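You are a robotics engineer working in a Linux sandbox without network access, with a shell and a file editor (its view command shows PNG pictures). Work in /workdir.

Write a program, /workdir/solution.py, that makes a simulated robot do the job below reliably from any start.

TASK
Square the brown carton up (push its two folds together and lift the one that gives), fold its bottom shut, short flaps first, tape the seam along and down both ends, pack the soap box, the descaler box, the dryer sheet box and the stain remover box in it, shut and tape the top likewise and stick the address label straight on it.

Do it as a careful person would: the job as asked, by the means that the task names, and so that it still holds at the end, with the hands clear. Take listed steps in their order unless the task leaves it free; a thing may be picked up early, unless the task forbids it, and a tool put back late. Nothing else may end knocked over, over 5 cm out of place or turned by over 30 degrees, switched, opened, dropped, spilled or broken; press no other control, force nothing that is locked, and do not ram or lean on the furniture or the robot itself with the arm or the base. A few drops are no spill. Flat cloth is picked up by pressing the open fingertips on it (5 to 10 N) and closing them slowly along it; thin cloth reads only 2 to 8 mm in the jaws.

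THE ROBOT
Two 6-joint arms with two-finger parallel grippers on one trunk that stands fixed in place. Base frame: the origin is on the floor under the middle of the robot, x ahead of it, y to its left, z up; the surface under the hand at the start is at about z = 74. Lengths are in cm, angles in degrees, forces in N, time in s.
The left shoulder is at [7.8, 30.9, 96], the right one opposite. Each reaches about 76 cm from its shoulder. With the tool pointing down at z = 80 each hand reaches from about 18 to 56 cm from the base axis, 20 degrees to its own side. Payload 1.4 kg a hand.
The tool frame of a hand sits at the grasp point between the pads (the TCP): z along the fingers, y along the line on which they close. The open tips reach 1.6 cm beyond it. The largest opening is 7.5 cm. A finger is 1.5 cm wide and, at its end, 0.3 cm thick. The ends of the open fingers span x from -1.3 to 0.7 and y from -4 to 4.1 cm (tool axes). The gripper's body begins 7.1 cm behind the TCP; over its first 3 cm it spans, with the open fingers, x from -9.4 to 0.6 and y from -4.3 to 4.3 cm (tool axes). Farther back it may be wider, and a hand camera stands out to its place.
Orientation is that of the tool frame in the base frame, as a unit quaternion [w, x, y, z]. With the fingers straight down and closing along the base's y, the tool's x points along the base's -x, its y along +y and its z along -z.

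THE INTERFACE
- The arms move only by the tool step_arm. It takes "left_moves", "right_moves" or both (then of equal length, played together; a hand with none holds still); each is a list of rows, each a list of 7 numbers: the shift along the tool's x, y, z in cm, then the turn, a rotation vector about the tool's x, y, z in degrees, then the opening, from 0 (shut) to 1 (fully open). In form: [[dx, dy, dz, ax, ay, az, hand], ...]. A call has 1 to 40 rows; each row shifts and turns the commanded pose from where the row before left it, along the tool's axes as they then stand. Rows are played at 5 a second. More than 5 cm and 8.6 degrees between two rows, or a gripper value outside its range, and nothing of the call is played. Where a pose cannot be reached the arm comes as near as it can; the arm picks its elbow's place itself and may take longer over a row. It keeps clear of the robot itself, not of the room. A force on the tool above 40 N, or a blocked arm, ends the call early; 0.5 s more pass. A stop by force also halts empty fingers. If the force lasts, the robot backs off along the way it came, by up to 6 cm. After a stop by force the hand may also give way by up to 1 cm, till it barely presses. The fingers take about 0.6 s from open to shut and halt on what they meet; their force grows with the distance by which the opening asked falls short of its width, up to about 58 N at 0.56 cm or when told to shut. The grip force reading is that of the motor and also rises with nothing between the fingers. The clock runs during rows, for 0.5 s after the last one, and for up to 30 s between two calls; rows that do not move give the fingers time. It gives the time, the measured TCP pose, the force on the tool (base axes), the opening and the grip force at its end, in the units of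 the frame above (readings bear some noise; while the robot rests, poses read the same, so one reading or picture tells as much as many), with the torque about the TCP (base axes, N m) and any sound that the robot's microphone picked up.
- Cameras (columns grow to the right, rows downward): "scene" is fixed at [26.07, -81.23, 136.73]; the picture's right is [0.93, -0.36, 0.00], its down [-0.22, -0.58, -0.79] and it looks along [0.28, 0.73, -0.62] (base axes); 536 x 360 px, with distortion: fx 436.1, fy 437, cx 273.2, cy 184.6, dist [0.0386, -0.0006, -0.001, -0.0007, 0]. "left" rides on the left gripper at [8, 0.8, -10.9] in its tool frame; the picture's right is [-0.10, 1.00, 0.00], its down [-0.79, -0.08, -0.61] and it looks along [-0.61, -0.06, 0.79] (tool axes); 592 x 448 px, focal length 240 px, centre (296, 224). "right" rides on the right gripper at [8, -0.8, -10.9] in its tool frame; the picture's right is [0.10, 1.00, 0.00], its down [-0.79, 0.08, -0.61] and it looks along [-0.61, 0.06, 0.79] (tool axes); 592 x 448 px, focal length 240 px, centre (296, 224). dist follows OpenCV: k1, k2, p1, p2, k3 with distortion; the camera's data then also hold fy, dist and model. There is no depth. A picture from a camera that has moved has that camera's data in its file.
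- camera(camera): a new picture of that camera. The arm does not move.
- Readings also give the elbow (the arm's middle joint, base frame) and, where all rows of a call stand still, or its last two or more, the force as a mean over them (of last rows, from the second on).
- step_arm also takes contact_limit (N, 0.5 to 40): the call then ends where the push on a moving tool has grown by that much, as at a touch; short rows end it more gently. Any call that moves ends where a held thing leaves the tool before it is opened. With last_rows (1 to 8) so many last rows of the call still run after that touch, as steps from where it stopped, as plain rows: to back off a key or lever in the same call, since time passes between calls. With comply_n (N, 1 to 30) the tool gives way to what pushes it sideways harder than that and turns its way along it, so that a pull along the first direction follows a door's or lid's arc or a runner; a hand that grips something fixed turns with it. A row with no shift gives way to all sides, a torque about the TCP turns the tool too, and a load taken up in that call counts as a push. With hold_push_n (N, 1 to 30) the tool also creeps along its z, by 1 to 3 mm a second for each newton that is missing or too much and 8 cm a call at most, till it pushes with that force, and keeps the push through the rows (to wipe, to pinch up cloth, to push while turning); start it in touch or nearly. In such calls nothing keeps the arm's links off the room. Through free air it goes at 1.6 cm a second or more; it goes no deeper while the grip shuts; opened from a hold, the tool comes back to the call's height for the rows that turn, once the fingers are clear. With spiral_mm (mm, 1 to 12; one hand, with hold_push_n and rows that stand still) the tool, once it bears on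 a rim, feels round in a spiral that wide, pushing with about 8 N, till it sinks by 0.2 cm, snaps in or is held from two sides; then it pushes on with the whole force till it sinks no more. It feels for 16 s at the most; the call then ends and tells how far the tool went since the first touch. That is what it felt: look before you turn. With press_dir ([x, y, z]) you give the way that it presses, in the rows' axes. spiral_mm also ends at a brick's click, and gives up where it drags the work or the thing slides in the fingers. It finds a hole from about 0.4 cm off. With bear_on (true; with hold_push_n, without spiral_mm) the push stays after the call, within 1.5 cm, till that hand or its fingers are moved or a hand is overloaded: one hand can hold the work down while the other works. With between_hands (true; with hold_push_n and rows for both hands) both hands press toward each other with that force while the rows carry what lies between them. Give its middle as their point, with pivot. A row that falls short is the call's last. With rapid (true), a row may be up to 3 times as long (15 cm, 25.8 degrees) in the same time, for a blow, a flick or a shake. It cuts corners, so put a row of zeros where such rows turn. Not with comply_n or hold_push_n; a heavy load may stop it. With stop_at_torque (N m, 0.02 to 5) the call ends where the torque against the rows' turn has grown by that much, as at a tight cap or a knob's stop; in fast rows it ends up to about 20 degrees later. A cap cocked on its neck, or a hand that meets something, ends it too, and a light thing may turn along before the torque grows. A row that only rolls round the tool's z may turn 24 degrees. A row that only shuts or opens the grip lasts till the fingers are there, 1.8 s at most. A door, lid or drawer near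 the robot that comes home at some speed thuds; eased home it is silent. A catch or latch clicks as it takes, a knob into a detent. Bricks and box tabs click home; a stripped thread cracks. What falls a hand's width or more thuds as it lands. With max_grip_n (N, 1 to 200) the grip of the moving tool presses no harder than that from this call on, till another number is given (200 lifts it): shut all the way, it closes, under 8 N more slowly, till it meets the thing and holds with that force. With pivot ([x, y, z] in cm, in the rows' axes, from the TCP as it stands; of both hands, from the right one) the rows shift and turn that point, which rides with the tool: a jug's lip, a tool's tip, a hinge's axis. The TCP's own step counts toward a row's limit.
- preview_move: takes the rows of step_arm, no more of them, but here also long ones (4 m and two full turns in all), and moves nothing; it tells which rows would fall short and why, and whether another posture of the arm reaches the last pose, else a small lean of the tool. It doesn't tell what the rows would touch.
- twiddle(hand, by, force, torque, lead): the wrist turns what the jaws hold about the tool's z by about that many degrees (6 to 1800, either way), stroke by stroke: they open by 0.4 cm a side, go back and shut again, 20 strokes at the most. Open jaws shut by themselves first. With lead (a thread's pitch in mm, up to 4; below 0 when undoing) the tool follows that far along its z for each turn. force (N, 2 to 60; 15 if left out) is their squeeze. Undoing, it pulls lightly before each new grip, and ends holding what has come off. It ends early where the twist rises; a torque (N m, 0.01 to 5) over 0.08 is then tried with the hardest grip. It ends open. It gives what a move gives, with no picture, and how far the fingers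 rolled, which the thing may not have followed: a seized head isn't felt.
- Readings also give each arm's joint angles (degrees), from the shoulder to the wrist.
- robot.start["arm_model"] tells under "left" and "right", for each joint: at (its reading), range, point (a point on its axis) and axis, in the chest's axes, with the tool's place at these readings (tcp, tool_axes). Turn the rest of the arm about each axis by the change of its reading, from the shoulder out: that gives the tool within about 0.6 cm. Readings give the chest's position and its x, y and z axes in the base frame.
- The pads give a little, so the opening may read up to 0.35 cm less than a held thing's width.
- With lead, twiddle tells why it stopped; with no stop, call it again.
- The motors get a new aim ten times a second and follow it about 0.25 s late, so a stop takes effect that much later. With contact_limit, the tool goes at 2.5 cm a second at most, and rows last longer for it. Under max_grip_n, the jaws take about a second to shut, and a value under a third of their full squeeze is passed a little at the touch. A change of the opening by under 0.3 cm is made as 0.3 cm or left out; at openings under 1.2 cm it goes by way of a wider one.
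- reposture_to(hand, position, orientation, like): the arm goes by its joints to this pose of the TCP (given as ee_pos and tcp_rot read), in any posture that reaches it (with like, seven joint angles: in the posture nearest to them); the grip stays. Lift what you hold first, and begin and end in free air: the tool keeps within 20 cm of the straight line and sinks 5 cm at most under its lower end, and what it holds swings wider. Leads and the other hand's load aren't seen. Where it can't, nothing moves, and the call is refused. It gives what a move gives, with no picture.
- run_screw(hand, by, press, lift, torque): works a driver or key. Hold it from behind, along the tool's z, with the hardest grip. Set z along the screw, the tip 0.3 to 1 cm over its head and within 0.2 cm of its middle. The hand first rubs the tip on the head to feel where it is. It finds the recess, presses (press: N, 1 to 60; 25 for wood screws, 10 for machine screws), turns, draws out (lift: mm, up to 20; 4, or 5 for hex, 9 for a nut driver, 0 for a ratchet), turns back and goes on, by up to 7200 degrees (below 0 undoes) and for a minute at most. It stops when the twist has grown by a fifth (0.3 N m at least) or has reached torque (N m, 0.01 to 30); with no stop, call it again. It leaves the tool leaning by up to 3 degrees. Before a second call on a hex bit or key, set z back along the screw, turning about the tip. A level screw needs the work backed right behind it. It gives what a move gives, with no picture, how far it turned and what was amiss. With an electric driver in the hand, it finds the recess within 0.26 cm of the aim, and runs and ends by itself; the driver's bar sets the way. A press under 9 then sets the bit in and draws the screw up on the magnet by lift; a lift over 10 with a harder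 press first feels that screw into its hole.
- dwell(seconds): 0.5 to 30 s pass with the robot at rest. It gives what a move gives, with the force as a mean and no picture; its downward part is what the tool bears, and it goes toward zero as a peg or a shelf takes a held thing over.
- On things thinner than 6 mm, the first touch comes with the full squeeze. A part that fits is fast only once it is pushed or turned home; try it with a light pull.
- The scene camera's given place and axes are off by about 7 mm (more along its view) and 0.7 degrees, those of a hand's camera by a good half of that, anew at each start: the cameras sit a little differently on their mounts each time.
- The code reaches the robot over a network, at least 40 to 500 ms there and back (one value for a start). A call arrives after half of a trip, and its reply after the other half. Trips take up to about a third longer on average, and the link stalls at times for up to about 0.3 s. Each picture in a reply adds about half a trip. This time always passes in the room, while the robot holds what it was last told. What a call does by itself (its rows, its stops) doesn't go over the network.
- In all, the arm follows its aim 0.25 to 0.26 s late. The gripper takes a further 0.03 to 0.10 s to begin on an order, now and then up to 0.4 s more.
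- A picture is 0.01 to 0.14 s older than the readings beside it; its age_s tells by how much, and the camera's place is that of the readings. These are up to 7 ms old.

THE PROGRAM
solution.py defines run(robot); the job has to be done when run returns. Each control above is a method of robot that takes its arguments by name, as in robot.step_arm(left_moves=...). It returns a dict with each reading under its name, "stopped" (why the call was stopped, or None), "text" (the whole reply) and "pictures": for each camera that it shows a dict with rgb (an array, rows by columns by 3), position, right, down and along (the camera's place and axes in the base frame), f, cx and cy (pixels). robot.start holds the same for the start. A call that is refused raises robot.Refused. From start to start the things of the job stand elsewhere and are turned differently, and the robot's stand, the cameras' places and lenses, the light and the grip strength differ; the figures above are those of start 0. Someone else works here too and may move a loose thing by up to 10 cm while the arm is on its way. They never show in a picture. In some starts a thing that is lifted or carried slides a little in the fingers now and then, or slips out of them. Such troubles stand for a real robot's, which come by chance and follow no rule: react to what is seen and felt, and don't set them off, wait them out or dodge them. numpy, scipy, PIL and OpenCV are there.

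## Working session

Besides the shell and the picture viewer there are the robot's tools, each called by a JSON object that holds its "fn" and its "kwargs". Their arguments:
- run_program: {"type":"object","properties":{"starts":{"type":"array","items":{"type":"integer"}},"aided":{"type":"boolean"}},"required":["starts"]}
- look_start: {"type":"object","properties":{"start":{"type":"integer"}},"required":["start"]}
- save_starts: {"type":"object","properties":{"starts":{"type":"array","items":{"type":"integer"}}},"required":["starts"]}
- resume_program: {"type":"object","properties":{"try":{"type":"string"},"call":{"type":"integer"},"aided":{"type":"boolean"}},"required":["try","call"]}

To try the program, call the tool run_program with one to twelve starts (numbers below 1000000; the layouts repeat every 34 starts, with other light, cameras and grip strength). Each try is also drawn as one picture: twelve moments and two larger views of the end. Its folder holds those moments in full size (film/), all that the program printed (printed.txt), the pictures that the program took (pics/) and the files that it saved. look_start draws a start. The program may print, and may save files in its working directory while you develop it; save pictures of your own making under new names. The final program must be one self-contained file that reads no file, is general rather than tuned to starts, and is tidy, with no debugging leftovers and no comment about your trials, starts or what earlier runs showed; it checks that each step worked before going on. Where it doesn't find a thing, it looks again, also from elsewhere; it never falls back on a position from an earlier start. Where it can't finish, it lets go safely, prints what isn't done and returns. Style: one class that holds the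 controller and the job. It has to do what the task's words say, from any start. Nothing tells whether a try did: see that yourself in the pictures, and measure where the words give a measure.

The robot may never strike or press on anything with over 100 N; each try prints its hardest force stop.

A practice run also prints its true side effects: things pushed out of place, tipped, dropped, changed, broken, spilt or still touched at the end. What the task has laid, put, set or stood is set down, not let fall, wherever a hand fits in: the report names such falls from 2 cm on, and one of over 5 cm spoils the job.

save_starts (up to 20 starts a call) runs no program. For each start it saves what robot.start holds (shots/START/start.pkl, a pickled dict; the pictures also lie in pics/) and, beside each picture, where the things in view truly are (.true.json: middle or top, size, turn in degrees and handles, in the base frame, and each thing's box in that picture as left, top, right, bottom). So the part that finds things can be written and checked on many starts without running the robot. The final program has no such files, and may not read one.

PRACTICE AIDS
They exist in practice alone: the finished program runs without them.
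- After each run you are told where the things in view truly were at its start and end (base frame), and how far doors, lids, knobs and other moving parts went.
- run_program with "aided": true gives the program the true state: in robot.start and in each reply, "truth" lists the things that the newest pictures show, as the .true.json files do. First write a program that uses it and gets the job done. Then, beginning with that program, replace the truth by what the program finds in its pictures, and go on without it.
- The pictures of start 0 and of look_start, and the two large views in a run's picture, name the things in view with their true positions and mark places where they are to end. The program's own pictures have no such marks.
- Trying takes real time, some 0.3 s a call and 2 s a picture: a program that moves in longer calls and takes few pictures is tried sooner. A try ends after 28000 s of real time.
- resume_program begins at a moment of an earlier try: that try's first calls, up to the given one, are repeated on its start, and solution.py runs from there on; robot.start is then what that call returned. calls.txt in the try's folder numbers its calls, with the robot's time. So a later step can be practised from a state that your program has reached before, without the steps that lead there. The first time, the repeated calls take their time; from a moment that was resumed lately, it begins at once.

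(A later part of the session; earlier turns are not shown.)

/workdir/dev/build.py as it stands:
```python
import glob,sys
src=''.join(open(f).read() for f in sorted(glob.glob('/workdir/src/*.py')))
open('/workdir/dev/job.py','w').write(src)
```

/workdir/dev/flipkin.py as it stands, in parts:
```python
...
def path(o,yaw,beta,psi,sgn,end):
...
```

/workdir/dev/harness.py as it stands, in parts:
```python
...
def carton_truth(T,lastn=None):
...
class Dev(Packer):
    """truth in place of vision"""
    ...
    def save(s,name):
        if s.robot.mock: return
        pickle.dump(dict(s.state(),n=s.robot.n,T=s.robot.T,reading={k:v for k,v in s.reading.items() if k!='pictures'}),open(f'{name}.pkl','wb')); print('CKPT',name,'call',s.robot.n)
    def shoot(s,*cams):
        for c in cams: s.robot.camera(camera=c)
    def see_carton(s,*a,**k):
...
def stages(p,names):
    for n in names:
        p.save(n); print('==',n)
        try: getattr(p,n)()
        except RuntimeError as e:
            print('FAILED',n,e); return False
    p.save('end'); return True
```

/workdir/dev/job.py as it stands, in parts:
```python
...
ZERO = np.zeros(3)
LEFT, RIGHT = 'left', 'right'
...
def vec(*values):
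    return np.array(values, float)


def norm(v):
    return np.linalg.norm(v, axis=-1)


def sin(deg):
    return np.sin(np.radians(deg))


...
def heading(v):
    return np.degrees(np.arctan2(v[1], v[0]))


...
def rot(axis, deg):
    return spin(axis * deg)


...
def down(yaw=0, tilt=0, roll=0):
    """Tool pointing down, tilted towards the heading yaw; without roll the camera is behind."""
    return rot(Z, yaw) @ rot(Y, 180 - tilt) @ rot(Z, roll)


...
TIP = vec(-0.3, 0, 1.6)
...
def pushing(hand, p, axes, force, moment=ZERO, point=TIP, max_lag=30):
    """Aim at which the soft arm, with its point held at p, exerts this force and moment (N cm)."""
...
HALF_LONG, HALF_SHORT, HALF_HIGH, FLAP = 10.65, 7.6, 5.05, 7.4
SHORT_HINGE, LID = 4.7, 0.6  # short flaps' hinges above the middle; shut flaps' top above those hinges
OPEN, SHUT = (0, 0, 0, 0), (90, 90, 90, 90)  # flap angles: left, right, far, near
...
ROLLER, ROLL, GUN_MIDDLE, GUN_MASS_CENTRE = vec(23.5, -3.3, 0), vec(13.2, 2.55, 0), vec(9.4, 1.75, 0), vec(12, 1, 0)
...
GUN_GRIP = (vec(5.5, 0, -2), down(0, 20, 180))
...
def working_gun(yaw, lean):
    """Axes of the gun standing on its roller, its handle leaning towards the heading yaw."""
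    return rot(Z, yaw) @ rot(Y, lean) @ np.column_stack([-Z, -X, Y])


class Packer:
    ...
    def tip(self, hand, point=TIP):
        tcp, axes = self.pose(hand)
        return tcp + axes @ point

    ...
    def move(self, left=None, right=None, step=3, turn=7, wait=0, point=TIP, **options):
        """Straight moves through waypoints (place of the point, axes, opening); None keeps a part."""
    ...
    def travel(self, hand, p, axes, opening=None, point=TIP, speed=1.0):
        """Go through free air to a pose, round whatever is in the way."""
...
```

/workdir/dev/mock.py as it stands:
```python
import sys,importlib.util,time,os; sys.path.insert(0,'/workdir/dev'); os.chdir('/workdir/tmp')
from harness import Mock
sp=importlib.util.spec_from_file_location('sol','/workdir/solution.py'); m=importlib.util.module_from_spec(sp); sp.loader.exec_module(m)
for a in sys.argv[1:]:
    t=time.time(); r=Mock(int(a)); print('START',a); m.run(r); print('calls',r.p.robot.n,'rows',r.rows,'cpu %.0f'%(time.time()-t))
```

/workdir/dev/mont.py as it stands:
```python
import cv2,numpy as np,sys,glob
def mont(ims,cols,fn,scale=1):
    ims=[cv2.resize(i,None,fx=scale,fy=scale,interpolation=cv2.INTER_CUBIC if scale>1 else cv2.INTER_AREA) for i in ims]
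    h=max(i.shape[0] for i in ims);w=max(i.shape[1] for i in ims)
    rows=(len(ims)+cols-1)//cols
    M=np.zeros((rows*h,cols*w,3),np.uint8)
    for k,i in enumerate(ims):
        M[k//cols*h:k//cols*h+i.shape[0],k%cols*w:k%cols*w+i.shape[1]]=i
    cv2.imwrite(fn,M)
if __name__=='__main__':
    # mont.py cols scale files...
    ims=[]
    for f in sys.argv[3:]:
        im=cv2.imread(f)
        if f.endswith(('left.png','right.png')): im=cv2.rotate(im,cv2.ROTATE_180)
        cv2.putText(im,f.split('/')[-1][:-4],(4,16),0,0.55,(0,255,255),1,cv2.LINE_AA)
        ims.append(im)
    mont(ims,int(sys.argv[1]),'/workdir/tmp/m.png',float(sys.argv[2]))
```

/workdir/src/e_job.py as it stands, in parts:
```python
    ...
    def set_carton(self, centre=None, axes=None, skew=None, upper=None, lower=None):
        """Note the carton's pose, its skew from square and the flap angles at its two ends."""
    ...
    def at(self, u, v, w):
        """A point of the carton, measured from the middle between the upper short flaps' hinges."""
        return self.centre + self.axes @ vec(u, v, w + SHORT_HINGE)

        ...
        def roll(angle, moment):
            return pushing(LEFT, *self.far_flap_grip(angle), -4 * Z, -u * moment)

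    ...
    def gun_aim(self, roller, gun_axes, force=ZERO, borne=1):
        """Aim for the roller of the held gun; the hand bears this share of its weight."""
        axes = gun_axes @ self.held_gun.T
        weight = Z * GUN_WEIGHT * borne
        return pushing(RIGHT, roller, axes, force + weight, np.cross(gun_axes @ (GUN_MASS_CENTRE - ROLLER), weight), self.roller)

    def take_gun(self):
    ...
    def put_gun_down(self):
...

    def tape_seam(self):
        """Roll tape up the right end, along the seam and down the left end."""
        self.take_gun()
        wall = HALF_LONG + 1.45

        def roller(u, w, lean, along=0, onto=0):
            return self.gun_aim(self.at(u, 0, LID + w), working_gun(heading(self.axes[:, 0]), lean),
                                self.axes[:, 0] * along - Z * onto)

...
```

View /workdir/runs/055_start3/film.png

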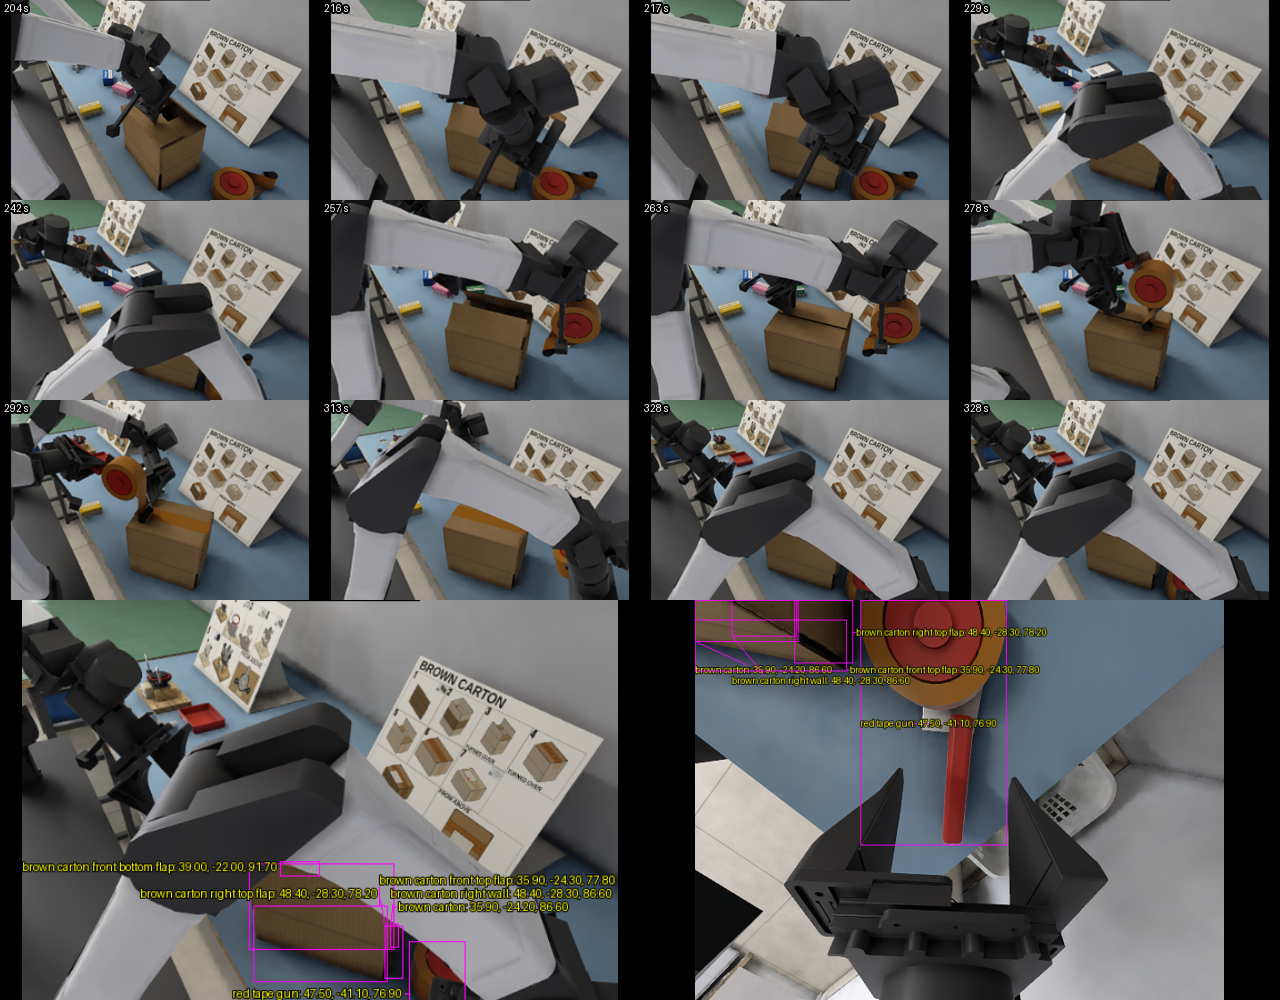

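```bash
cd /workdir; ls runs/055_start3/pics runs/055_start3/film; python dev/mont.py 2 1.4 runs/055_start3/pics/*_left.png runs/055_start3/pics/*_scene.png
```

```text
runs/055_start3/film:
00_204s.png
01_216s.png
02_217s.png
03_229s.png
04_242s.png
05_257s.png
06_263s.png
07_278s.png
08_292s.png
09_313s.png
10_328s.png
11_328s.png

runs/055_start3/pics:
148_scene.json
148_scene.png
150_right.json
150_right.png
158_right.json
158_right.png
168_scene.json
168_scene.png
191_left.json
191_left.png
192_scene.json
192_scene.png
```

```bash
cd /workdir; python dev/mont.py 2 1.2 runs/055_start3/pics/191_left.png runs/055_start3/film/08_292s.png runs/055_start3/film/07_278s.png runs/055_start3/film/09_313s.png
```

```text
(no output)
```

View /workdir/tmp/m.png

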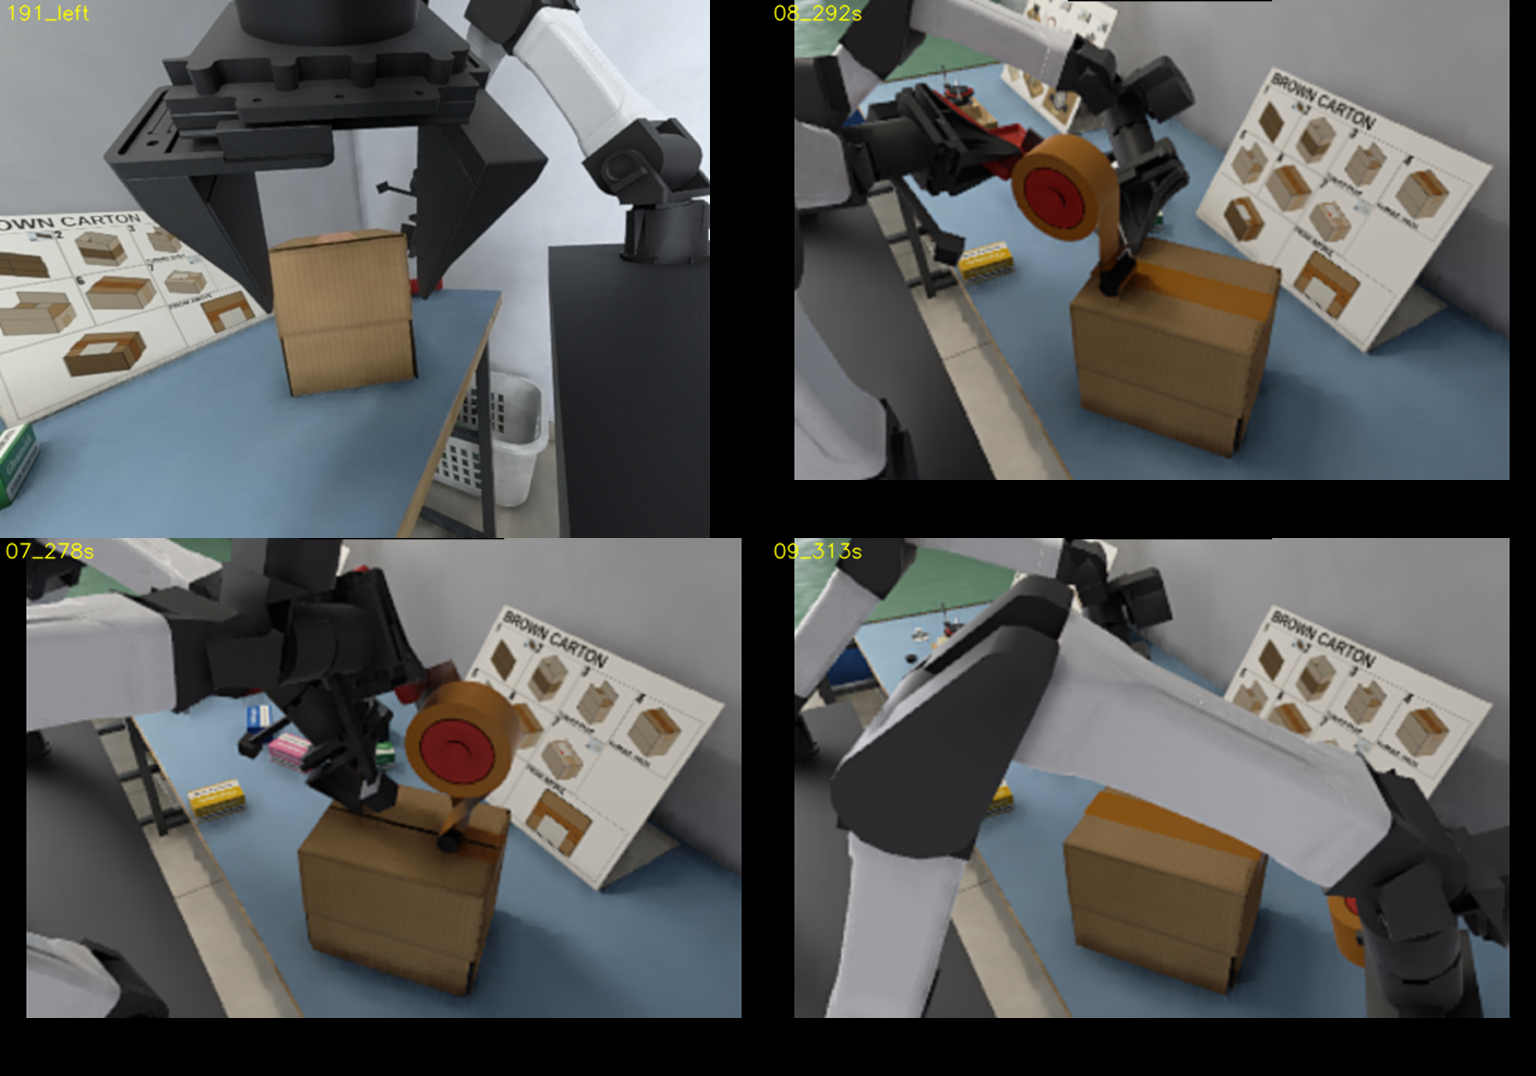

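```bash
cd /workdir; cat > dev/rollerlog.py <<'E'
import sys; sys.path.insert(0,'/workdir/dev')
from harness import *
def load(f):
    o=[]
    with open(f,'rb') as h:
        while True:
            try: o.append(pickle.load(h))
            except EOFError: return o
if __name__=='__main__':
    d=sys.argv[1]; a,b=int(sys.argv[2]),int(sys.argv[3])
    held=GUN_GRIP[1].T; roller=held@(ROLLER-GUN_GRIP[0])+TIP; T={}
    for n,aim,r in load(f'/workdir/runs/{d}/log.pkl'):
        for t in r.get('truth',[]): T[t['name']]=dict(t,n=n)
        if not a<=n<=b: continue
        c,R,sk,fl,_=carton_truth(T); G=rot(Z,heading(R[:,0]) if sin(heading(R[:,0]))>0 else heading(-R[:,0])); o=c+Z*(SHORT_HINGE+LID)
        def pose(h):
            w,x,y,z=r[h+'_tcp_rot']; return vec(*r[h+'_ee_pos']),Rotation.from_quat([x,y,z,w]).as_matrix()
        p,A=pose(RIGHT); pl,Al=pose(LEFT); g=G.T@A@held
        t=T.get('red tape gun'); s=''
        if t and t['n']==n: s=f" true mid {G.T@(vec(*t['centre'])-o)} model {G.T@(p+A@(roller+held@(GUN_MIDDLE-ROLLER))-o)}"
        print(n,'roller',G.T@(p+A@roller-o),'aim',G.T@(aim[RIGHT][0]+aim[RIGHT][1]@roller-o),'lean %.0f'%heading((-g[2,0],-g[0,0])),'axle',g[:,2]*57,'F',G.T@vec(*r['right_force']),'L',G.T@(pl+Al@TIP-o),s)
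E
python dev/rollerlog.py 055_start3 124 140
```

```text
124 roller [-19.5  -0.5  -2.6] aim [-21.8  -2.1   0.9] lean 5 axle [ 7.8 56.4 -2. ] F [-2.2 -1.5 -3.8] L [18.5 -6.   7.3]  true mid [-23.1   0.8  11.5] model [-23.2   0.6  11.9]
125 roller [-17.3  -0.3  -4. ] aim [-19.7  -2.2  -0.3] lean 10 axle [-0.1 57.  -0.2] F [-2.5 -0.5 -3.9] L [18.5 -6.   7.3]  true mid [-19.7   0.   10.4] model [-19.9  -0.2  10.8]
126 roller [-17.3  -0.3  -3.9] aim [-19.7  -2.2  -0.3] lean 10 axle [-0.3 57.  -0.2] F [-1.8 -0.9 -4.4] L [ 8.3 -0.4  9.5]  true mid [-19.7   0.   10.5] model [-19.8  -0.3  10.8]
127 roller [-17.3  -0.5  -4. ] aim [-19.7  -2.3  -0.3] lean 10 axle [ 0.1 57.  -0.2] F [-1.2 -0.6 -4.4] L [ 6.1 -1.   0.7]  true mid [-19.7  -0.2  10.5] model [-19.8  -0.4  10.8]
129 roller [-12.3  -0.2  -3.8] aim [-9.5 -1.7 -2. ] lean 10 axle [-0.3 57.  -0.1] F [-4.6 -1.  -4.8] L [ 6.1 -1.   0.7]  true mid [-14.8   0.1  10.7] model [-14.8  -0.2  10.9]
130 roller [-12.2  -0.4   2.3] aim [-14.7  -2.7   7.7] lean 30 axle [-0.3 57.  -0.4] F [-0.  -1.4 -3.6] L [ 6.1 -1.   0.7]  true mid [-9.4 -0.  16.6] model [-9.5 -0.3 17.1]
131 roller [-5.3 -0.2  1.8] aim [-2.8  1.2 -1. ] lean 30 axle [-0.  57.  -0.3] F [-0.8  0.6  2.8] L [ 6.1 -1.   0.7]  true mid [-2.6  0.1 16.3] model [-2.6 -0.1 16.5]
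132 roller [-5.3 -0.2  1.8] aim [-2.8  1.2 -1. ] lean 30 axle [ 0.1 57.  -0.4] F [0.2 1.  2.4] L [ 6.  -0.9  1.3]  true mid [-2.6  0.1 16.3] model [-2.6 -0.1 16.5]
133 roller [-4.6  0.6  1.4] aim [-2.8  2.1 -1. ] lean 29 axle [-1.9 57.  -0.3] F [-2.1  0.2  2.6] L [ 7.1 -3.4  0.9]  true mid [-2.2  0.9 16. ] model [-2.2  0.7 16.2]
134 roller [9.2 0.8 1.2] aim [10.9  0.5  0. ] lean 47 axle [-2.2 57.  -0.5] F [-0.7  0.6  1.5] L [ 7.2 -3.4  0.8]  true mid [15.9  1.4 14.2] model [16.1  1.2 14.5]
135 roller [9.9 2.2 1.3] aim [10.   1.9  1.9] lean 51 axle [-0.1 57.   1.3] F [-0.7 -0.6 -2.4] L [ 7.2 -3.4  0.7]  true mid [17.6  1.9 13.7] model [17.7  1.9 14. ]
136 roller [7.8 2.3 1.1] aim [ 8.6  2.4 -0.5] lean 56 axle [ 2.3 56.9 -0.8] F [ 0.3 -1.   4.2] L [ 7.2 -3.4  0.7]  true mid [16.6  2.2 13.1] model [16.5  2.1 13.3]
137 roller [7.4 2.  0.8] aim [ 8.9  2.4 -2.4] lean 58 axle [ 2.4 56.9 -1. ] F [ 0.1 -1.3  6.3] L [ 7.4 -3.4  0.9]  true mid [16.7  2.  12.4] model [16.7  1.8 12.4]
138 roller [20.7  1.4 -3.9] aim [20.7  0.8 -2.3] lean 42 axle [-1.  57.  -0.3] F [-0.5 -0.5 -4.4] L [ 7.5 -3.4  0.8]  true mid [26.2  1.7  9.6] model [26.3  1.6 10. ]
139 roller [10.1  1.   5.1] aim [ 9.8 -0.5  7.7] lean 35 axle [-1.2 57.  -0.6] F [ 1.4 -1.4 -4.1] L [ 7.5 -3.4  0.8]  true mid [14.3  1.3 19.1] model [14.   1.2 19.5]
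140 roller [9.6 0.5 5.2] aim [ 9.3 -1.   7.8] lean 35 axle [-1.2 57.  -0.6] F [ 0.   0.2 -3.6] L [13.  -8.4  3.3]  true mid [13.8  0.9 19.3] model [13.5  0.7 19.7]
```

```bash
cd /workdir; python - <<'E'
s=open('src/e_job.py').read()
i=s.index("    def tape_seam(self):")
s=s[:i]+'''    def roll(self, *way):
        """Lead the roller through (u, w, lean, push along u, push down), making good what the tape holds back."""
        for u, w, lean, along, onto in way:
            goal, push = self.at(u, 0, LID + w), self.axes[:, 0] * along - Z * onto
            free = np.eye(3) - np.outer(push, push) / max(push @ push, 1e-9)
            self.drag = free @ self.drag
            for attempt in range(3):
                aim = self.gun_aim(goal + self.drag, working_gun(heading(self.axes[:, 0]), lean), push)
                self.move(right=aim, point=self.roller, step=0.8, wait=1)
                error = free @ (goal - self.tip(RIGHT, self.roller))
                self.drag = np.clip(self.drag + 0.7 * error, -3, 3)
                if norm(error) < 0.6:
                    break

    def tape_seam(self):
        """Roll tape up the right end, along the seam and down the left end."""
        self.take_gun()
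        wall, self.drag = HALF_LONG + 1.45, ZERO
        self.travel(RIGHT, *self.gun_aim(self.at(-wall - 5, 0, -4), working_gun(heading(self.axes[:, 0]), 10)),
                    point=self.roller, speed=0.7)
        across = self.axes @ down(180, 42)
        self.travel(LEFT, self.at(8, 0, 10), across, 1)
        self.move(left=[(self.at(6, 0, 6.6), None), (self.at(6, 0, 3.6), None),
                        (*pushing(LEFT, self.at(6, 0, 0.9), across, -13 * Z, max_lag=11), 0.4)], step=1, wait=2)
        self.set_carton(upper=SHUT)
        self.see_carton()
        self.roll((-wall - 1, -4.5, 10, 0, 0), (-wall, -4.5, 10, 3, 0), (-wall, -2, 20, 3, 0), (-wall, 0, 22, 2, 0),
                  (-wall, 2.2, 25, 0, 0), (-9.8, 2.2, 25, 0, 0), (-9.8, 1.3, 25, 0, 4), (-7.5, 1.3, 25, 0, 6), (-5, 1.3, 25, 0, 6))
        self.move(left=[(self.at(6, 0, 1.2), across), (self.at(9, 0, 2.4), None), (self.at(17, -2, 3.5), None, 0)], step=2)
        beside = self.axes @ down(132, 60, -60)
        self.travel(LEFT, self.at(7, -6.3, 4), beside)
        self.move(left=[(self.at(7, -6.3, 1.5), None), pushing(LEFT, self.at(7, -6.3, 0.8), beside, -10 * Z, max_lag=11)], step=1, wait=1)
        self.save('beside')
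        self.end_leg()

    def end_leg(self):
        wall = HALF_LONG + 1.45
        beside = self.axes @ down(132, 60, -60)
        self.roll((-1, 1.3, 36, 0, 6), (3, 1.3, 44, 0, 6), (7, 1.3, 48, 0, 6), (10, 1.3, 48, 0, 5),
                  (wall + 0.7, 1, 48, 0, 0), (wall + 0.7, -1.2, 48, 0, 0),
                  (wall, -1.2, 48, -3, 0), (wall, -3, 48, -3, 0), (wall, -5, 48, -3, 0))
        self.drag = ZERO
        self.roll((wall + 2, -5, 48, 0, 0), (wall + 10, -4, 42, 0, 0), (wall + 7, 2, 40, 0, 0), (wall - 2, 5, 35, 0, 0))
        self.move(left=[(self.at(7, -6.3, 2.6), beside), (self.at(12, -10, 6), None)])
        self.put_gun_down()
'''
open('src/e_job.py','w').write(s)
E
python dev/build.py
cat > solution.py <<'E'
import sys; sys.path.insert(0,'/workdir/dev')
from harness import *
def run(robot):
    p=Dev(robot,'/workdir/runs/054_start3/tape_seam.pkl'); p.pictures=False
    stages(p,['tape_seam'])
    p.travel(LEFT,p.at(22,0,0),p.axes@down(180,50),1); p.shoot('left')
    p.travel(RIGHT,vec(20,-45,100),down(0,20),1); p.shoot('scene')
E
python dev/mock.py 3
```

```text
START 3
== tape_seam
calls 179 rows 538 cpu 2
```

{"fn": "resume_program", "kwargs": {"try": "054_start3", "call": 111, "aided": true}}

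```text
start 3: the program ran to its end; ended at 347 s after 52 calls; force stops 0; side effects: none; picture: runs/056_start3/film.png
truly, at the start (base frame, cm): brown carton middle [42.4, -1.5, 74.2], turned -90.0 degrees; soap box middle [29.6, 16.2, 75.6], turned 169.0 degrees; brown carton inside top [37.9, -1.5, 81.8], turned -90.0 degrees; descaler box middle [44.7, 35.2, 76.1], turned 68.0 degrees; dryer sheet box middle [46.5, 22.9, 75.8], turned 116.0 degrees; stain remover box middle [57.9, 13.4, 75.8], turned -13.0 degrees; address label middle [56.9, 25.5, 81.5], turned -90.0 degrees; brown carton back bottom flap middle [33.5, -16.5, 75.1], turned to 0.0 degrees (shut 90.0, open 0.0); brown carton front bottom flap middle [33.5, -1.5, 74.2], turned to 0.0 degrees (shut 90.0, open 0.0); brown carton left bottom flap middle [33.9, 1.5, 74.8], turned to 0.0 degrees (shut 90.0, open 0.0); brown carton right bottom flap middle [33.9, -19.5, 74.4], turned to -0.0 degrees (shut 90.0, open 0.0); brown carton back wall middle [42.4, -16.5, 75.1], turned to 178.0 degrees (shut 90.0, open 0.0); brown carton left wall middle [42.4, 1.5, 74.8], turned to 2.0 degrees (shut 90.0, open 0.0); brown carton right wall middle [42.4, -19.5, 74.4], turned to 2.0 degrees (shut 90.0, open 0.0); brown carton back top flap middle [51.3, -16.5, 75.1], turned to 0.0 degrees (shut 90.0, open 0.0); brown carton front top flap middle [51.3, -1.5, 74.2], turned to 0.0 degrees (shut 90.0, open 0.0)
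truly, at the end (base frame, cm): brown carton middle [35.7, -25.4, 86.6], turned -53.0 degrees; brown carton inside top [41.8, -20.7, 91.1], turned -53.0 degrees; dryer sheet box middle [46.5, 22.9, 75.8], turned 116.0 degrees; stain remover box middle [58.2, 14.2, 75.8], turned -23.0 degrees; address label middle [56.9, 25.5, 81.5], turned -90.0 degrees; brown carton left wall middle [35.4, -12.2, 86.6], turned to 89.9 degrees (shut 90.0, open 0.0); brown carton left bottom flap middle [37.7, -15.2, 91.3], turned to 90.0 degrees (shut 90.0, open 0.0); brown carton left top flap middle [35.4, -12.3, 78.2], turned to 1.3 degrees (shut 90.0, open 0.0); brown carton back bottom flap middle [44.9, -18.3, 91.7], turned to 90.3 degrees (shut 90.0, open 0.0); brown carton front bottom flap middle [38.8, -23.0, 91.7], turned to 90.2 degrees (shut 90.0, open 0.0); brown carton back wall middle [47.9, -16.0, 86.6], turned to 90.1 degrees (shut 90.0, open 0.0); brown carton back top flap middle [47.9, -16.0, 77.8], turned to 0.8 degrees (shut 90.0, open 0.0); brown carton front top flap middle [35.8, -25.3, 77.8], turned to 1.4 degrees (shut 90.0, open 0.0); brown carton right bottom flap middle [46.0, -26.1, 91.3], turned to 90.0 degrees (shut 90.0, open 0.0); brown carton right wall middle [48.4, -29.2, 86.6], turned to 89.9 degrees (shut 90.0, open 0.0); brown carton right top flap middle [48.3, -29.2, 78.2], turned to -0.0 degrees (shut 90.0, open 0.0)
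truly, parts that move: brown carton back bottom flap turns from 90 (shut) to 0 (open) degrees: 0 at the start, 0 to 90.3 on the way, 90.3 at the end; brown carton front bottom flap turns from 90 (shut) to 0 (open) degrees: 0 at the start, 0 to 90.3 on the way, 90.2 at the end; brown carton left bottom flap turns from 90 (shut) to 0 (open) degrees: 0 at the start, 0 to 90 on the way, 90 at the end; brown carton right bottom flap turns from 90 (shut) to 0 (open) degrees: -0 at the start, -0 to 90 on the way, 90 at the end; brown carton back wall turns from 90 (shut) to 0 (open) degrees: 178 at the start, 89.8 to 178 on the way, 90.1 at the end; brown carton left wall turns from 90 (shut) to 0 (open) degrees: 2 at the start, 2 to 90.2 on the way, 89.9 at the end; brown carton right wall turns from 90 (shut) to 0 (open) degrees: 2 at the start, 2 to 90.2 on the way, 89.9 at the end; brown carton back top flap turns from 90 (shut) to 0 (open) degrees: 0 at the start, 0 to 0.9 on the way, 0.8 at the end
p'}
#142 roll:656/end_leg:686/tape_seam:681 R[ 32.6  -5.1 107.6] e0.8 F2 g2.18 C[ 41.8 -20.7  86.6] y128 uz0 w-90 sk-0 ft3 {'heard': 'rip'}
#143 roll:656/end_leg:686/tape_seam:681 R[ 30.7  -2.5 107.6] e0.6 F1 g2.18 C[ 41.8 -20.7  86.6] y128 uz0 w-90 sk-0 ft3 {'heard': 'rip'}
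#144 roll:656/end_leg:686/tape_seam:681 R[ 28.9  -0.  107.7] e1.7 F4 g2.18 C[ 41.8 -20.7  86.6] y128 uz-0 w-90 sk0 ft3 
#145 roll:656/end_leg:686/tape_seam:681 R[ 29.   -0.3 105.6] e1.5 F3 g2.18 C[ 41.8 -20.7  86.6] y127 uz0 w-90 sk0 ft3 
#146 roll:656/end_leg:686/tape_seam:681 R[ 29.3  -1.2 105.3] e2.2 F6 g2.18 C[ 41.9 -20.7  86.6] y127 uz0 w-90 sk-0 ft3 {'heard': 'rip'}
#147 roll:656/end_leg:686/tape_seam:681 R[ 29.5  -1.1 103.5] e2.1 F4 g2.18 C[ 41.9 -20.7  86.6] y127 uz0 w-90 sk-0 ft3 
#148 roll:656/end_leg:686/tape_seam:681 R[ 29.4  -1.  101.3] e2.1 F3 g2.18 C[ 41.9 -20.7  86.6] y127 uz0 w-90 sk-0 ft3 
#149 roll:656/end_leg:690/tape_seam:681 R[ 28.2   0.6 101.6] e1.7 F5 g2.18 C[ 41.9 -20.7  86.6] y127 uz0 w-90 sk-0 ft3 
#150 roll:656/end_leg:690/tape_seam:681 R[ 24.3   5.8 103.5] e1.7 F4 g2.18 C[ 41.9 -20.7  86.6] y127 uz0 w-90 sk-0 ft3 {'heard': 'snap'}
#151 roll:656/end_leg:690/tape_seam:681 R[ 26.4   2.9 109.8] e2.0 F5 g2.18 C[ 41.9 -20.7  86.6] y127 uz0 w-90 sk-0 ft3 
#152 roll:656/end_leg:690/tape_seam:681 R[ 32.8  -5.3 113.5] e2.9 F5 g2.18 C[ 41.9 -20.7  86.6] y127 uz0 w-90 sk-0 ft3 
#153 end_leg:691/tape_seam:681 L[42.7 -5.1 97.2] e0.2 F1 g0.00 C[ 41.8 -20.7  86.6] y127 uz-0 w-90 sk0  
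#154 travel:283/put_gun_down:641/end_leg:692/tape_seam:681 R[ 51.8 -53.3  96.2] e3.0 F7 g2.18 C[ 41.8 -20.7  86.6] y127 uz-0 w-90 sk0  
#155 travel:283/put_gun_down:641/end_leg:692/tape_seam:681 R[ 46.  -44.6  87.3] e2.0 F5 g2.18 C[ 41.8 -20.7  86.6] y127 uz-0 w-90 sk0  
#156 put_gun_down:642/end_leg:692/tape_seam:681 R[ 46.  -44.8  77.4] e2.0 F4 g2.18 C[ 41.8 -20.7  86.6] y127 uz-0 w-90 sk0  
#157 put_gun_down:643/end_leg:692/tape_seam:681 R[ 46.  -44.8  75.1] e0.3 F1 g2.18 C[ 41.8 -20.7  86.6] y127 uz-0 w-90 sk0  
#158 grip:214/release_gun:596/put_gun_down:646/end_leg:692/tape_s R[ 45.8 -44.7  75. ] e0.2 F1 g7.45 C[ 41.8 -20.7  86.6] y127 uz-0 w-90 sk0  
#159 release_gun:597/put_gun_down:646/end_leg:692/tape_seam:681 R[ 43.3 -46.6  84. ] e0.6 F2 g7.45 C[ 41.8 -20.7  86.6] y127 uz-0 w-90 sk0  
CKPT end call 159
#160 travel:283 L[29.  -3.1 91.2] e0.5 F2 g7.50 C[ 41.8 -20.7  86.6] y127 uz-0 w-90 sk0  
#162 travel:283 R[ 20.3 -45.  100.1] e0.3 F2 g7.45 C[ 41.8 -20.7  86.6] y127 uz-0 w-90 sk0
```

```bash
cd /workdir; python dev/rollerlog.py 056_start3 126 152 | cut -c1-150; python dev/mont.py 2 1.3 $(ls runs/056_start3/pics/*_left.png runs/056_start3/pics/*_scene.png | tail -2)
```

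```text
126 roller [-17.4  -0.3  -4.5] aim [-19.7  -2.2  -0.9] lean 10 axle [ 0.1 57.  -0.2] F [-1.9 -1.  -4.4] L [ 8.2 -0.4  9.5]  true mid [-19.7   0.   10.
127 roller [-17.4  -0.6  -4.5] aim [-19.7  -2.6  -0.9] lean 10 axle [ 0.2 57.  -0.1] F [-1.1 -0.7 -4.4] L [ 6.  -1.   0.7]  true mid [-19.7  -0.4  10.
128 roller [-13.1  -0.2  -4.4] aim [-15.7  -2.3  -0.8] lean 10 axle [-0.4 57.   0.1] F [-2.4 -1.6 -4.4] L [ 6.  -1.   0.7]  true mid [-15.6  -0.   10.
129 roller [-12.3  -0.1  -4.3] aim [-9.5 -1.6 -2.7] lean 10 axle [-0.1 57.  -0.4] F [-3.4 -0.5 -3.6] L [ 6.  -1.   0.7]  true mid [-14.8   0.2  10.4] 
130 roller [-12.3  -0.2  -1.7] aim [-10.4  -2.2   0.1] lean 20 axle [-0.3 57.  -0.6] F [-3.8 -0.9 -2.4] L [ 6.  -1.   0.7]  true mid [-12.1   0.2  13.
131 roller [-12.4   0.1  -0.5] aim [-12.   -2.2   2.8] lean 22 axle [-0.1 57.  -0.1] F [-2.9  0.5 -5.1] L [ 6.  -1.   0.7]  true mid [-11.6   0.4  14.
132 roller [-12.2  -0.1   2. ] aim [-14.8  -2.3   7.2] lean 25 axle [-0.  57.  -0.2] F [-0.3  0.5 -4.4] L [ 6.  -1.   0.7]  true mid [-10.6   0.2  16.
133 roller [-10.   -0.1   2.7] aim [-12.2  -2.4   7.3] lean 25 axle [-0.6 57.  -0.5] F [-1.6 -0.4 -2.8] L [ 6.  -1.   0.7]  true mid [-8.3  0.3 17.3] 
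134 roller [-9.3  0.3  1.3] aim [-9.7  0.1  1.7] lean 24 axle [-0.1 57.   0.3] F [0.3 0.1 1.1] L [ 6.  -1.   0.7]  true mid [-7.9  0.5 16.1] model [-8
135 roller [-7.9  0.2  1.3] aim [-6.5  1.4 -0.3] lean 25 axle [ 0.1 57.   0.4] F [-1.1  0.1  1.3] L [ 6.  -1.   0.7]  true mid [-6.4  0.3 16.1] model 
136 roller [-5.2 -0.2  1.3] aim [-3.9  1.2 -0.3] lean 25 axle [ 0.1 57.   0.2] F [-1.6 -0.6  2.6] L [ 6.  -1.   0.7]  true mid [-3.7 -0.1 16.1] model 
137 roller [-5.2 -0.2  1.3] aim [-3.9  1.2 -0.3] lean 25 axle [ 0.1 57.   0.2] F [ 0.4 -0.2  2.1] L [17.  -2.2  2.7]  true mid [-3.7 -0.1 16.1] model 
138 roller [-5.2 -0.2  1.3] aim [-3.9  1.3 -0.3] lean 25 axle [ 0.1 57.   0.2] F [-0.7  0.   1.2] L [ 7.3 -6.4  3.6]  true mid [-3.7 -0.1 16.1] model 
139 roller [-5.2 -0.2  1.3] aim [-3.9  1.2 -0.3] lean 25 axle [ 0.3 57.   0.2] F [-0.2 -0.5  2.2] L [ 7.1 -6.5  1. ]  true mid [-3.7 -0.  16.1] model 
140 roller [-0.8  0.3  1.3] aim [ 0.1  1.2 -0.3] lean 36 axle [ 0.4 57.   0.5] F [-1.  -1.   1.9] L [ 7.1 -6.5  1. ]  true mid [ 3.4  0.3 15.6] model 
141 roller [2.9 0.  1.3] aim [3.9 0.3 0.1] lean 44 axle [ 0.7 57.   0.4] F [ 0.2 -1.8  2.5] L [ 7.1 -6.5  1. ]  true mid [ 9.   0.  14.8] model [ 9.  
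142 roller [6.7 0.1 1.3] aim [ 8.2 -0.3  0.3] lean 48 axle [ 0.8 57.   0.6] F [-1.3  1.   0.4] L [ 7.1 -6.5  1. ]  true mid [13.8 -0.  14.2] model [13
143 roller [ 9.9 -0.   1.3] aim [11.2 -0.7  0.9] lean 49 axle [ 0.6 57.   0.4] F [-1.  -0.8  0.1] L [ 7.1 -6.5  1. ]  true mid [17.1 -0.2 14.2] model 
144 roller [13.2 -0.5  1.2] aim [12.8 -1.   3. ] lean 48 axle [ 0.  57.  -0.3] F [-0.1 -0.2 -4.4] L [ 7.1 -6.5  1. ]  true mid [20.2 -0.4 14.2] model 
145 roller [13.  -0.3 -0.9] aim [12.6 -0.8  0.6] lean 47 axle [ 0.1 57.  -0.6] F [-0.   1.1 -3. ] L [ 7.1 -6.5  1. ]  true mid [20.2 -0.1 12.1] model 
146 roller [11.8  0.2 -1.1] aim [8.9 1.4 1.2] lean 48 axle [ 1.1 57.  -0.3] F [ 2.3 -0.1 -5.4] L [ 7.1 -6.5  1. ]  true mid [19.3  0.2 11.8] model [19
147 roller [11.8  0.1 -2.9] aim [ 8.9  1.1 -0.8] lean 48 axle [ 0.9 57.  -0.1] F [ 2.5  0.3 -3.3] L [ 7.1 -6.5  1. ]  true mid [19.3  0.  10. ] model 
148 roller [11.9  0.  -5. ] aim [ 8.9  1.1 -2.9] lean 49 axle [ 0.8 57.  -0.1] F [ 1.8  0.7 -2.4] L [ 7.1 -6.5  1. ]  true mid [19.3  0.   7.9] model 
149 roller [14.  -0.1 -4.8] aim [13.9 -0.8 -3.2] lean 48 axle [ 0.2 57.  -0.1] F [-0.2  0.6 -4.8] L [ 7.1 -6.5  1. ]  true mid [21.1 -0.1  8.1] model 
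150 roller [22.3 -0.2 -4. ] aim [21.8 -0.6 -2.3] lean 42 axle [ 0.2 57.  -0.1] F [ 1.  -0.2 -3.8] L [ 7.1 -6.5  1. ]  true mid [27.8 -0.2  9.5] model 
151 roller [19.2 -0.2  2. ] aim [18.7 -0.7  3.8] lean 40 axle [ 0.4 57.  -0.3] F [ 2.8 -1.1 -4.3] L [ 7.1 -6.5  1. ]  true mid [24.6 -0.1 15.7] model 
152 roller [10.1 -0.2  4.9] aim [ 9.8 -1.6  7.8] lean 35 axle [ 0.1 57.  -0.3] F [ 0.8  0.5 -4.7] L [ 7.1 -6.5  1. ]  true mid [14.4 -0.  19.1] model 
```

View /workdir/tmp/m.png

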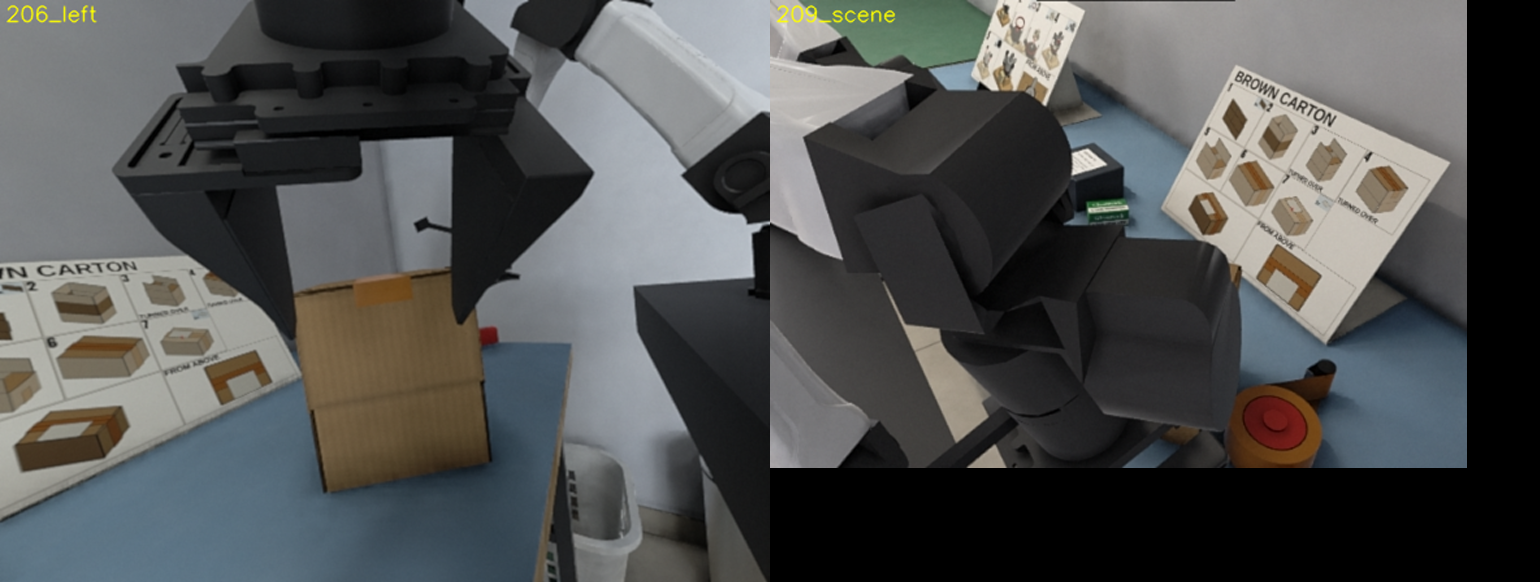

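```bash
cd /workdir; grep -n "CKPT\|heard" runs/056_start3/printed.txt | sed 's/C\[.*sk-\?0//' | cut -c1-200; python - <<'E'
s=open('src/e_job.py').read()
s=s.replace("(wall, -1.2, 48, -3, 0), (wall, -3, 48, -3, 0), (wall, -5, 48, -3, 0))","(wall, -1.2, 48, -5.5, 0), (wall, -2.5, 48, -5.5, 0), (wall, -3.8, 48, -5.5, 0), (wall, -5, 48, -5.5, 0))")
s=s.replace("self.roll((wall + 2, -5, 48, 0, 0),","self.roll((wall, -5, 48, -1, 0), (wall + 2, -5, 48, 0, 0),")
open('src/e_job.py','w').write(s)
E
python dev/build.py
cat > solution.py <<'E'
import sys; sys.path.insert(0,'/workdir/dev')
from harness import *
def run(robot):
    p=Dev(robot,'/workdir/runs/056_start3/beside.pkl'); p.pictures=False
    stages(p,['end_leg'])
    p.travel(LEFT,p.at(22,0,0),p.axes@down(180,50),1); p.shoot('left')
    p.travel(RIGHT,p.at(-22,8,-2),p.axes@down(-40,50),1); p.shoot('right')
E
python dev/mock.py 3
```

```text
1:CKPT tape_seam call 111
21:#129 roll:656/tape_seam:674 R[ 50.9 -29.3 105.9] e2.6 F5 g2.18 C[ 41.9 -20.7  86.6] y127 uz-0 w-90 sk-1 ft3 {'heard': 'rip'}
26:#134 roll:656/tape_seam:674 R[ 46.2 -23.5 111. ] e0.3 F1 g2.18 C[ 41.9 -20.7  86.6] y127 uz-0 w-90 sk-1 ft3 {'heard': 'snap, rip'}
27:#135 roll:656/tape_seam:674 R[ 45.4 -22.2 110.9] e1.6 F2 g2.18 C[ 41.9 -20.7  86.6] y127 uz-0 w-90 sk-1 ft3 {'heard': 'rip'}
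28:#136 roll:656/tape_seam:674 R[ 44.  -19.8 110.9] e1.7 F3 g2.18 C[ 41.9 -20.7  86.6] y127 uz-0 w-90 sk-1 ft3 {'heard': 'rip'}
32:CKPT beside call 139
33:#140 roll:656/end_leg:686/tape_seam:681 R[ 39.1 -14.  109.8] e1.6 F2 g2.18  ft3 {'heard': 'rip'}
34:#141 roll:656/end_leg:686/tape_seam:681 R[ 35.7  -9.1 108.5] e1.2 F3 g2.18  ft3 {'heard': 'rip'}
35:#142 roll:656/end_leg:686/tape_seam:681 R[ 32.6  -5.1 107.6] e0.8 F2 g2.18  ft3 {'heard': 'rip'}
36:#143 roll:656/end_leg:686/tape_seam:681 R[ 30.7  -2.5 107.6] e0.6 F1 g2.18  ft3 {'heard': 'rip'}
39:#146 roll:656/end_leg:686/tape_seam:681 R[ 29.3  -1.2 105.3] e2.2 F6 g2.18  ft3 {'heard': 'rip'}
43:#150 roll:656/end_leg:690/tape_seam:681 R[ 24.3   5.8 103.5] e1.7 F4 g2.18  ft3 {'heard': 'snap'}
53:CKPT end call 159
START 3
== end_legTraceback (most recent call last):
  File "/workdir/dev/mock.py", line 5, in <module>
    t=time.time(); r=Mock(int(a)); print('START',a); m.run(r); print('calls',r.p.robot.n,'rows',r.rows,'cpu %.0f'%(time.time()-t))
                                                     ~~~~~^^^
  File "/workdir/solution.py", line 7, in run
    p.travel(RIGHT,p.at(-22,8,-2),p.axes@down(-40,50),1); p.shoot('right')
    ~~~~~~~~^^^^^^^^^^^^^^^^^^^^^^^^^^^^^^^^^^^^^^^^^^^^
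  File "/workdir/dev/job.py", line 277, in travel
    raise RuntimeError(f'the {hand} arm has no clear way to {np.round(p)}')
RuntimeError: the right arm has no clear way to [ 49. -43.  89.]
```

```bash
cd /workdir; python - <<'E'
s=open('src/e_job.py').read()
s=s.replace("(wall, -1.2, 48, -5.5, 0), (wall, -2.5","(wall, -1.2, 48, -5.5, 0), (wall, -2.5")
s=s.replace("across, -13 * Z, max_lag=11), 0.4)]","across, -15 * Z - 3 * self.axes[:, 0], max_lag=11), 0.4)]")
s=s.replace("(-wall, -4.5, 10, 3, 0), (-wall, -2, 20, 3, 0), (-wall, 0, 22, 2, 0),","(-wall, -4.5, 10, 5.5, 0), (-wall, -3, 14, 5.5, 0), (-wall, -1.5, 18, 5.5, 0), (-wall, -1, 20, 1, 0),")
s=s.replace("        self.move(left=[(self.at(7, -6.3, 2.6), beside), (self.at(12, -10, 6), None)])\n","        self.shoot('scene')\n        self.move(left=[(self.at(7, -6.3, 2.6), beside), (self.at(12, -10, 6), None)])\n")
open('src/e_job.py','w').write(s)
E
python dev/build.py
cat > solution.py <<'E'
import sys; sys.path.insert(0,'/workdir/dev')
from harness import *
def run(robot):
    p=Dev(robot,'/workdir/runs/054_start3/tape_seam.pkl'); p.pictures=False
    stages(p,['tape_seam'])
    p.travel(LEFT,p.at(22,0,0),p.axes@down(180,50),1); p.shoot('left')
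E
python dev/mock.py 3
```

```text
START 3
== tape_seam
calls 184 rows 551 cpu 2
```

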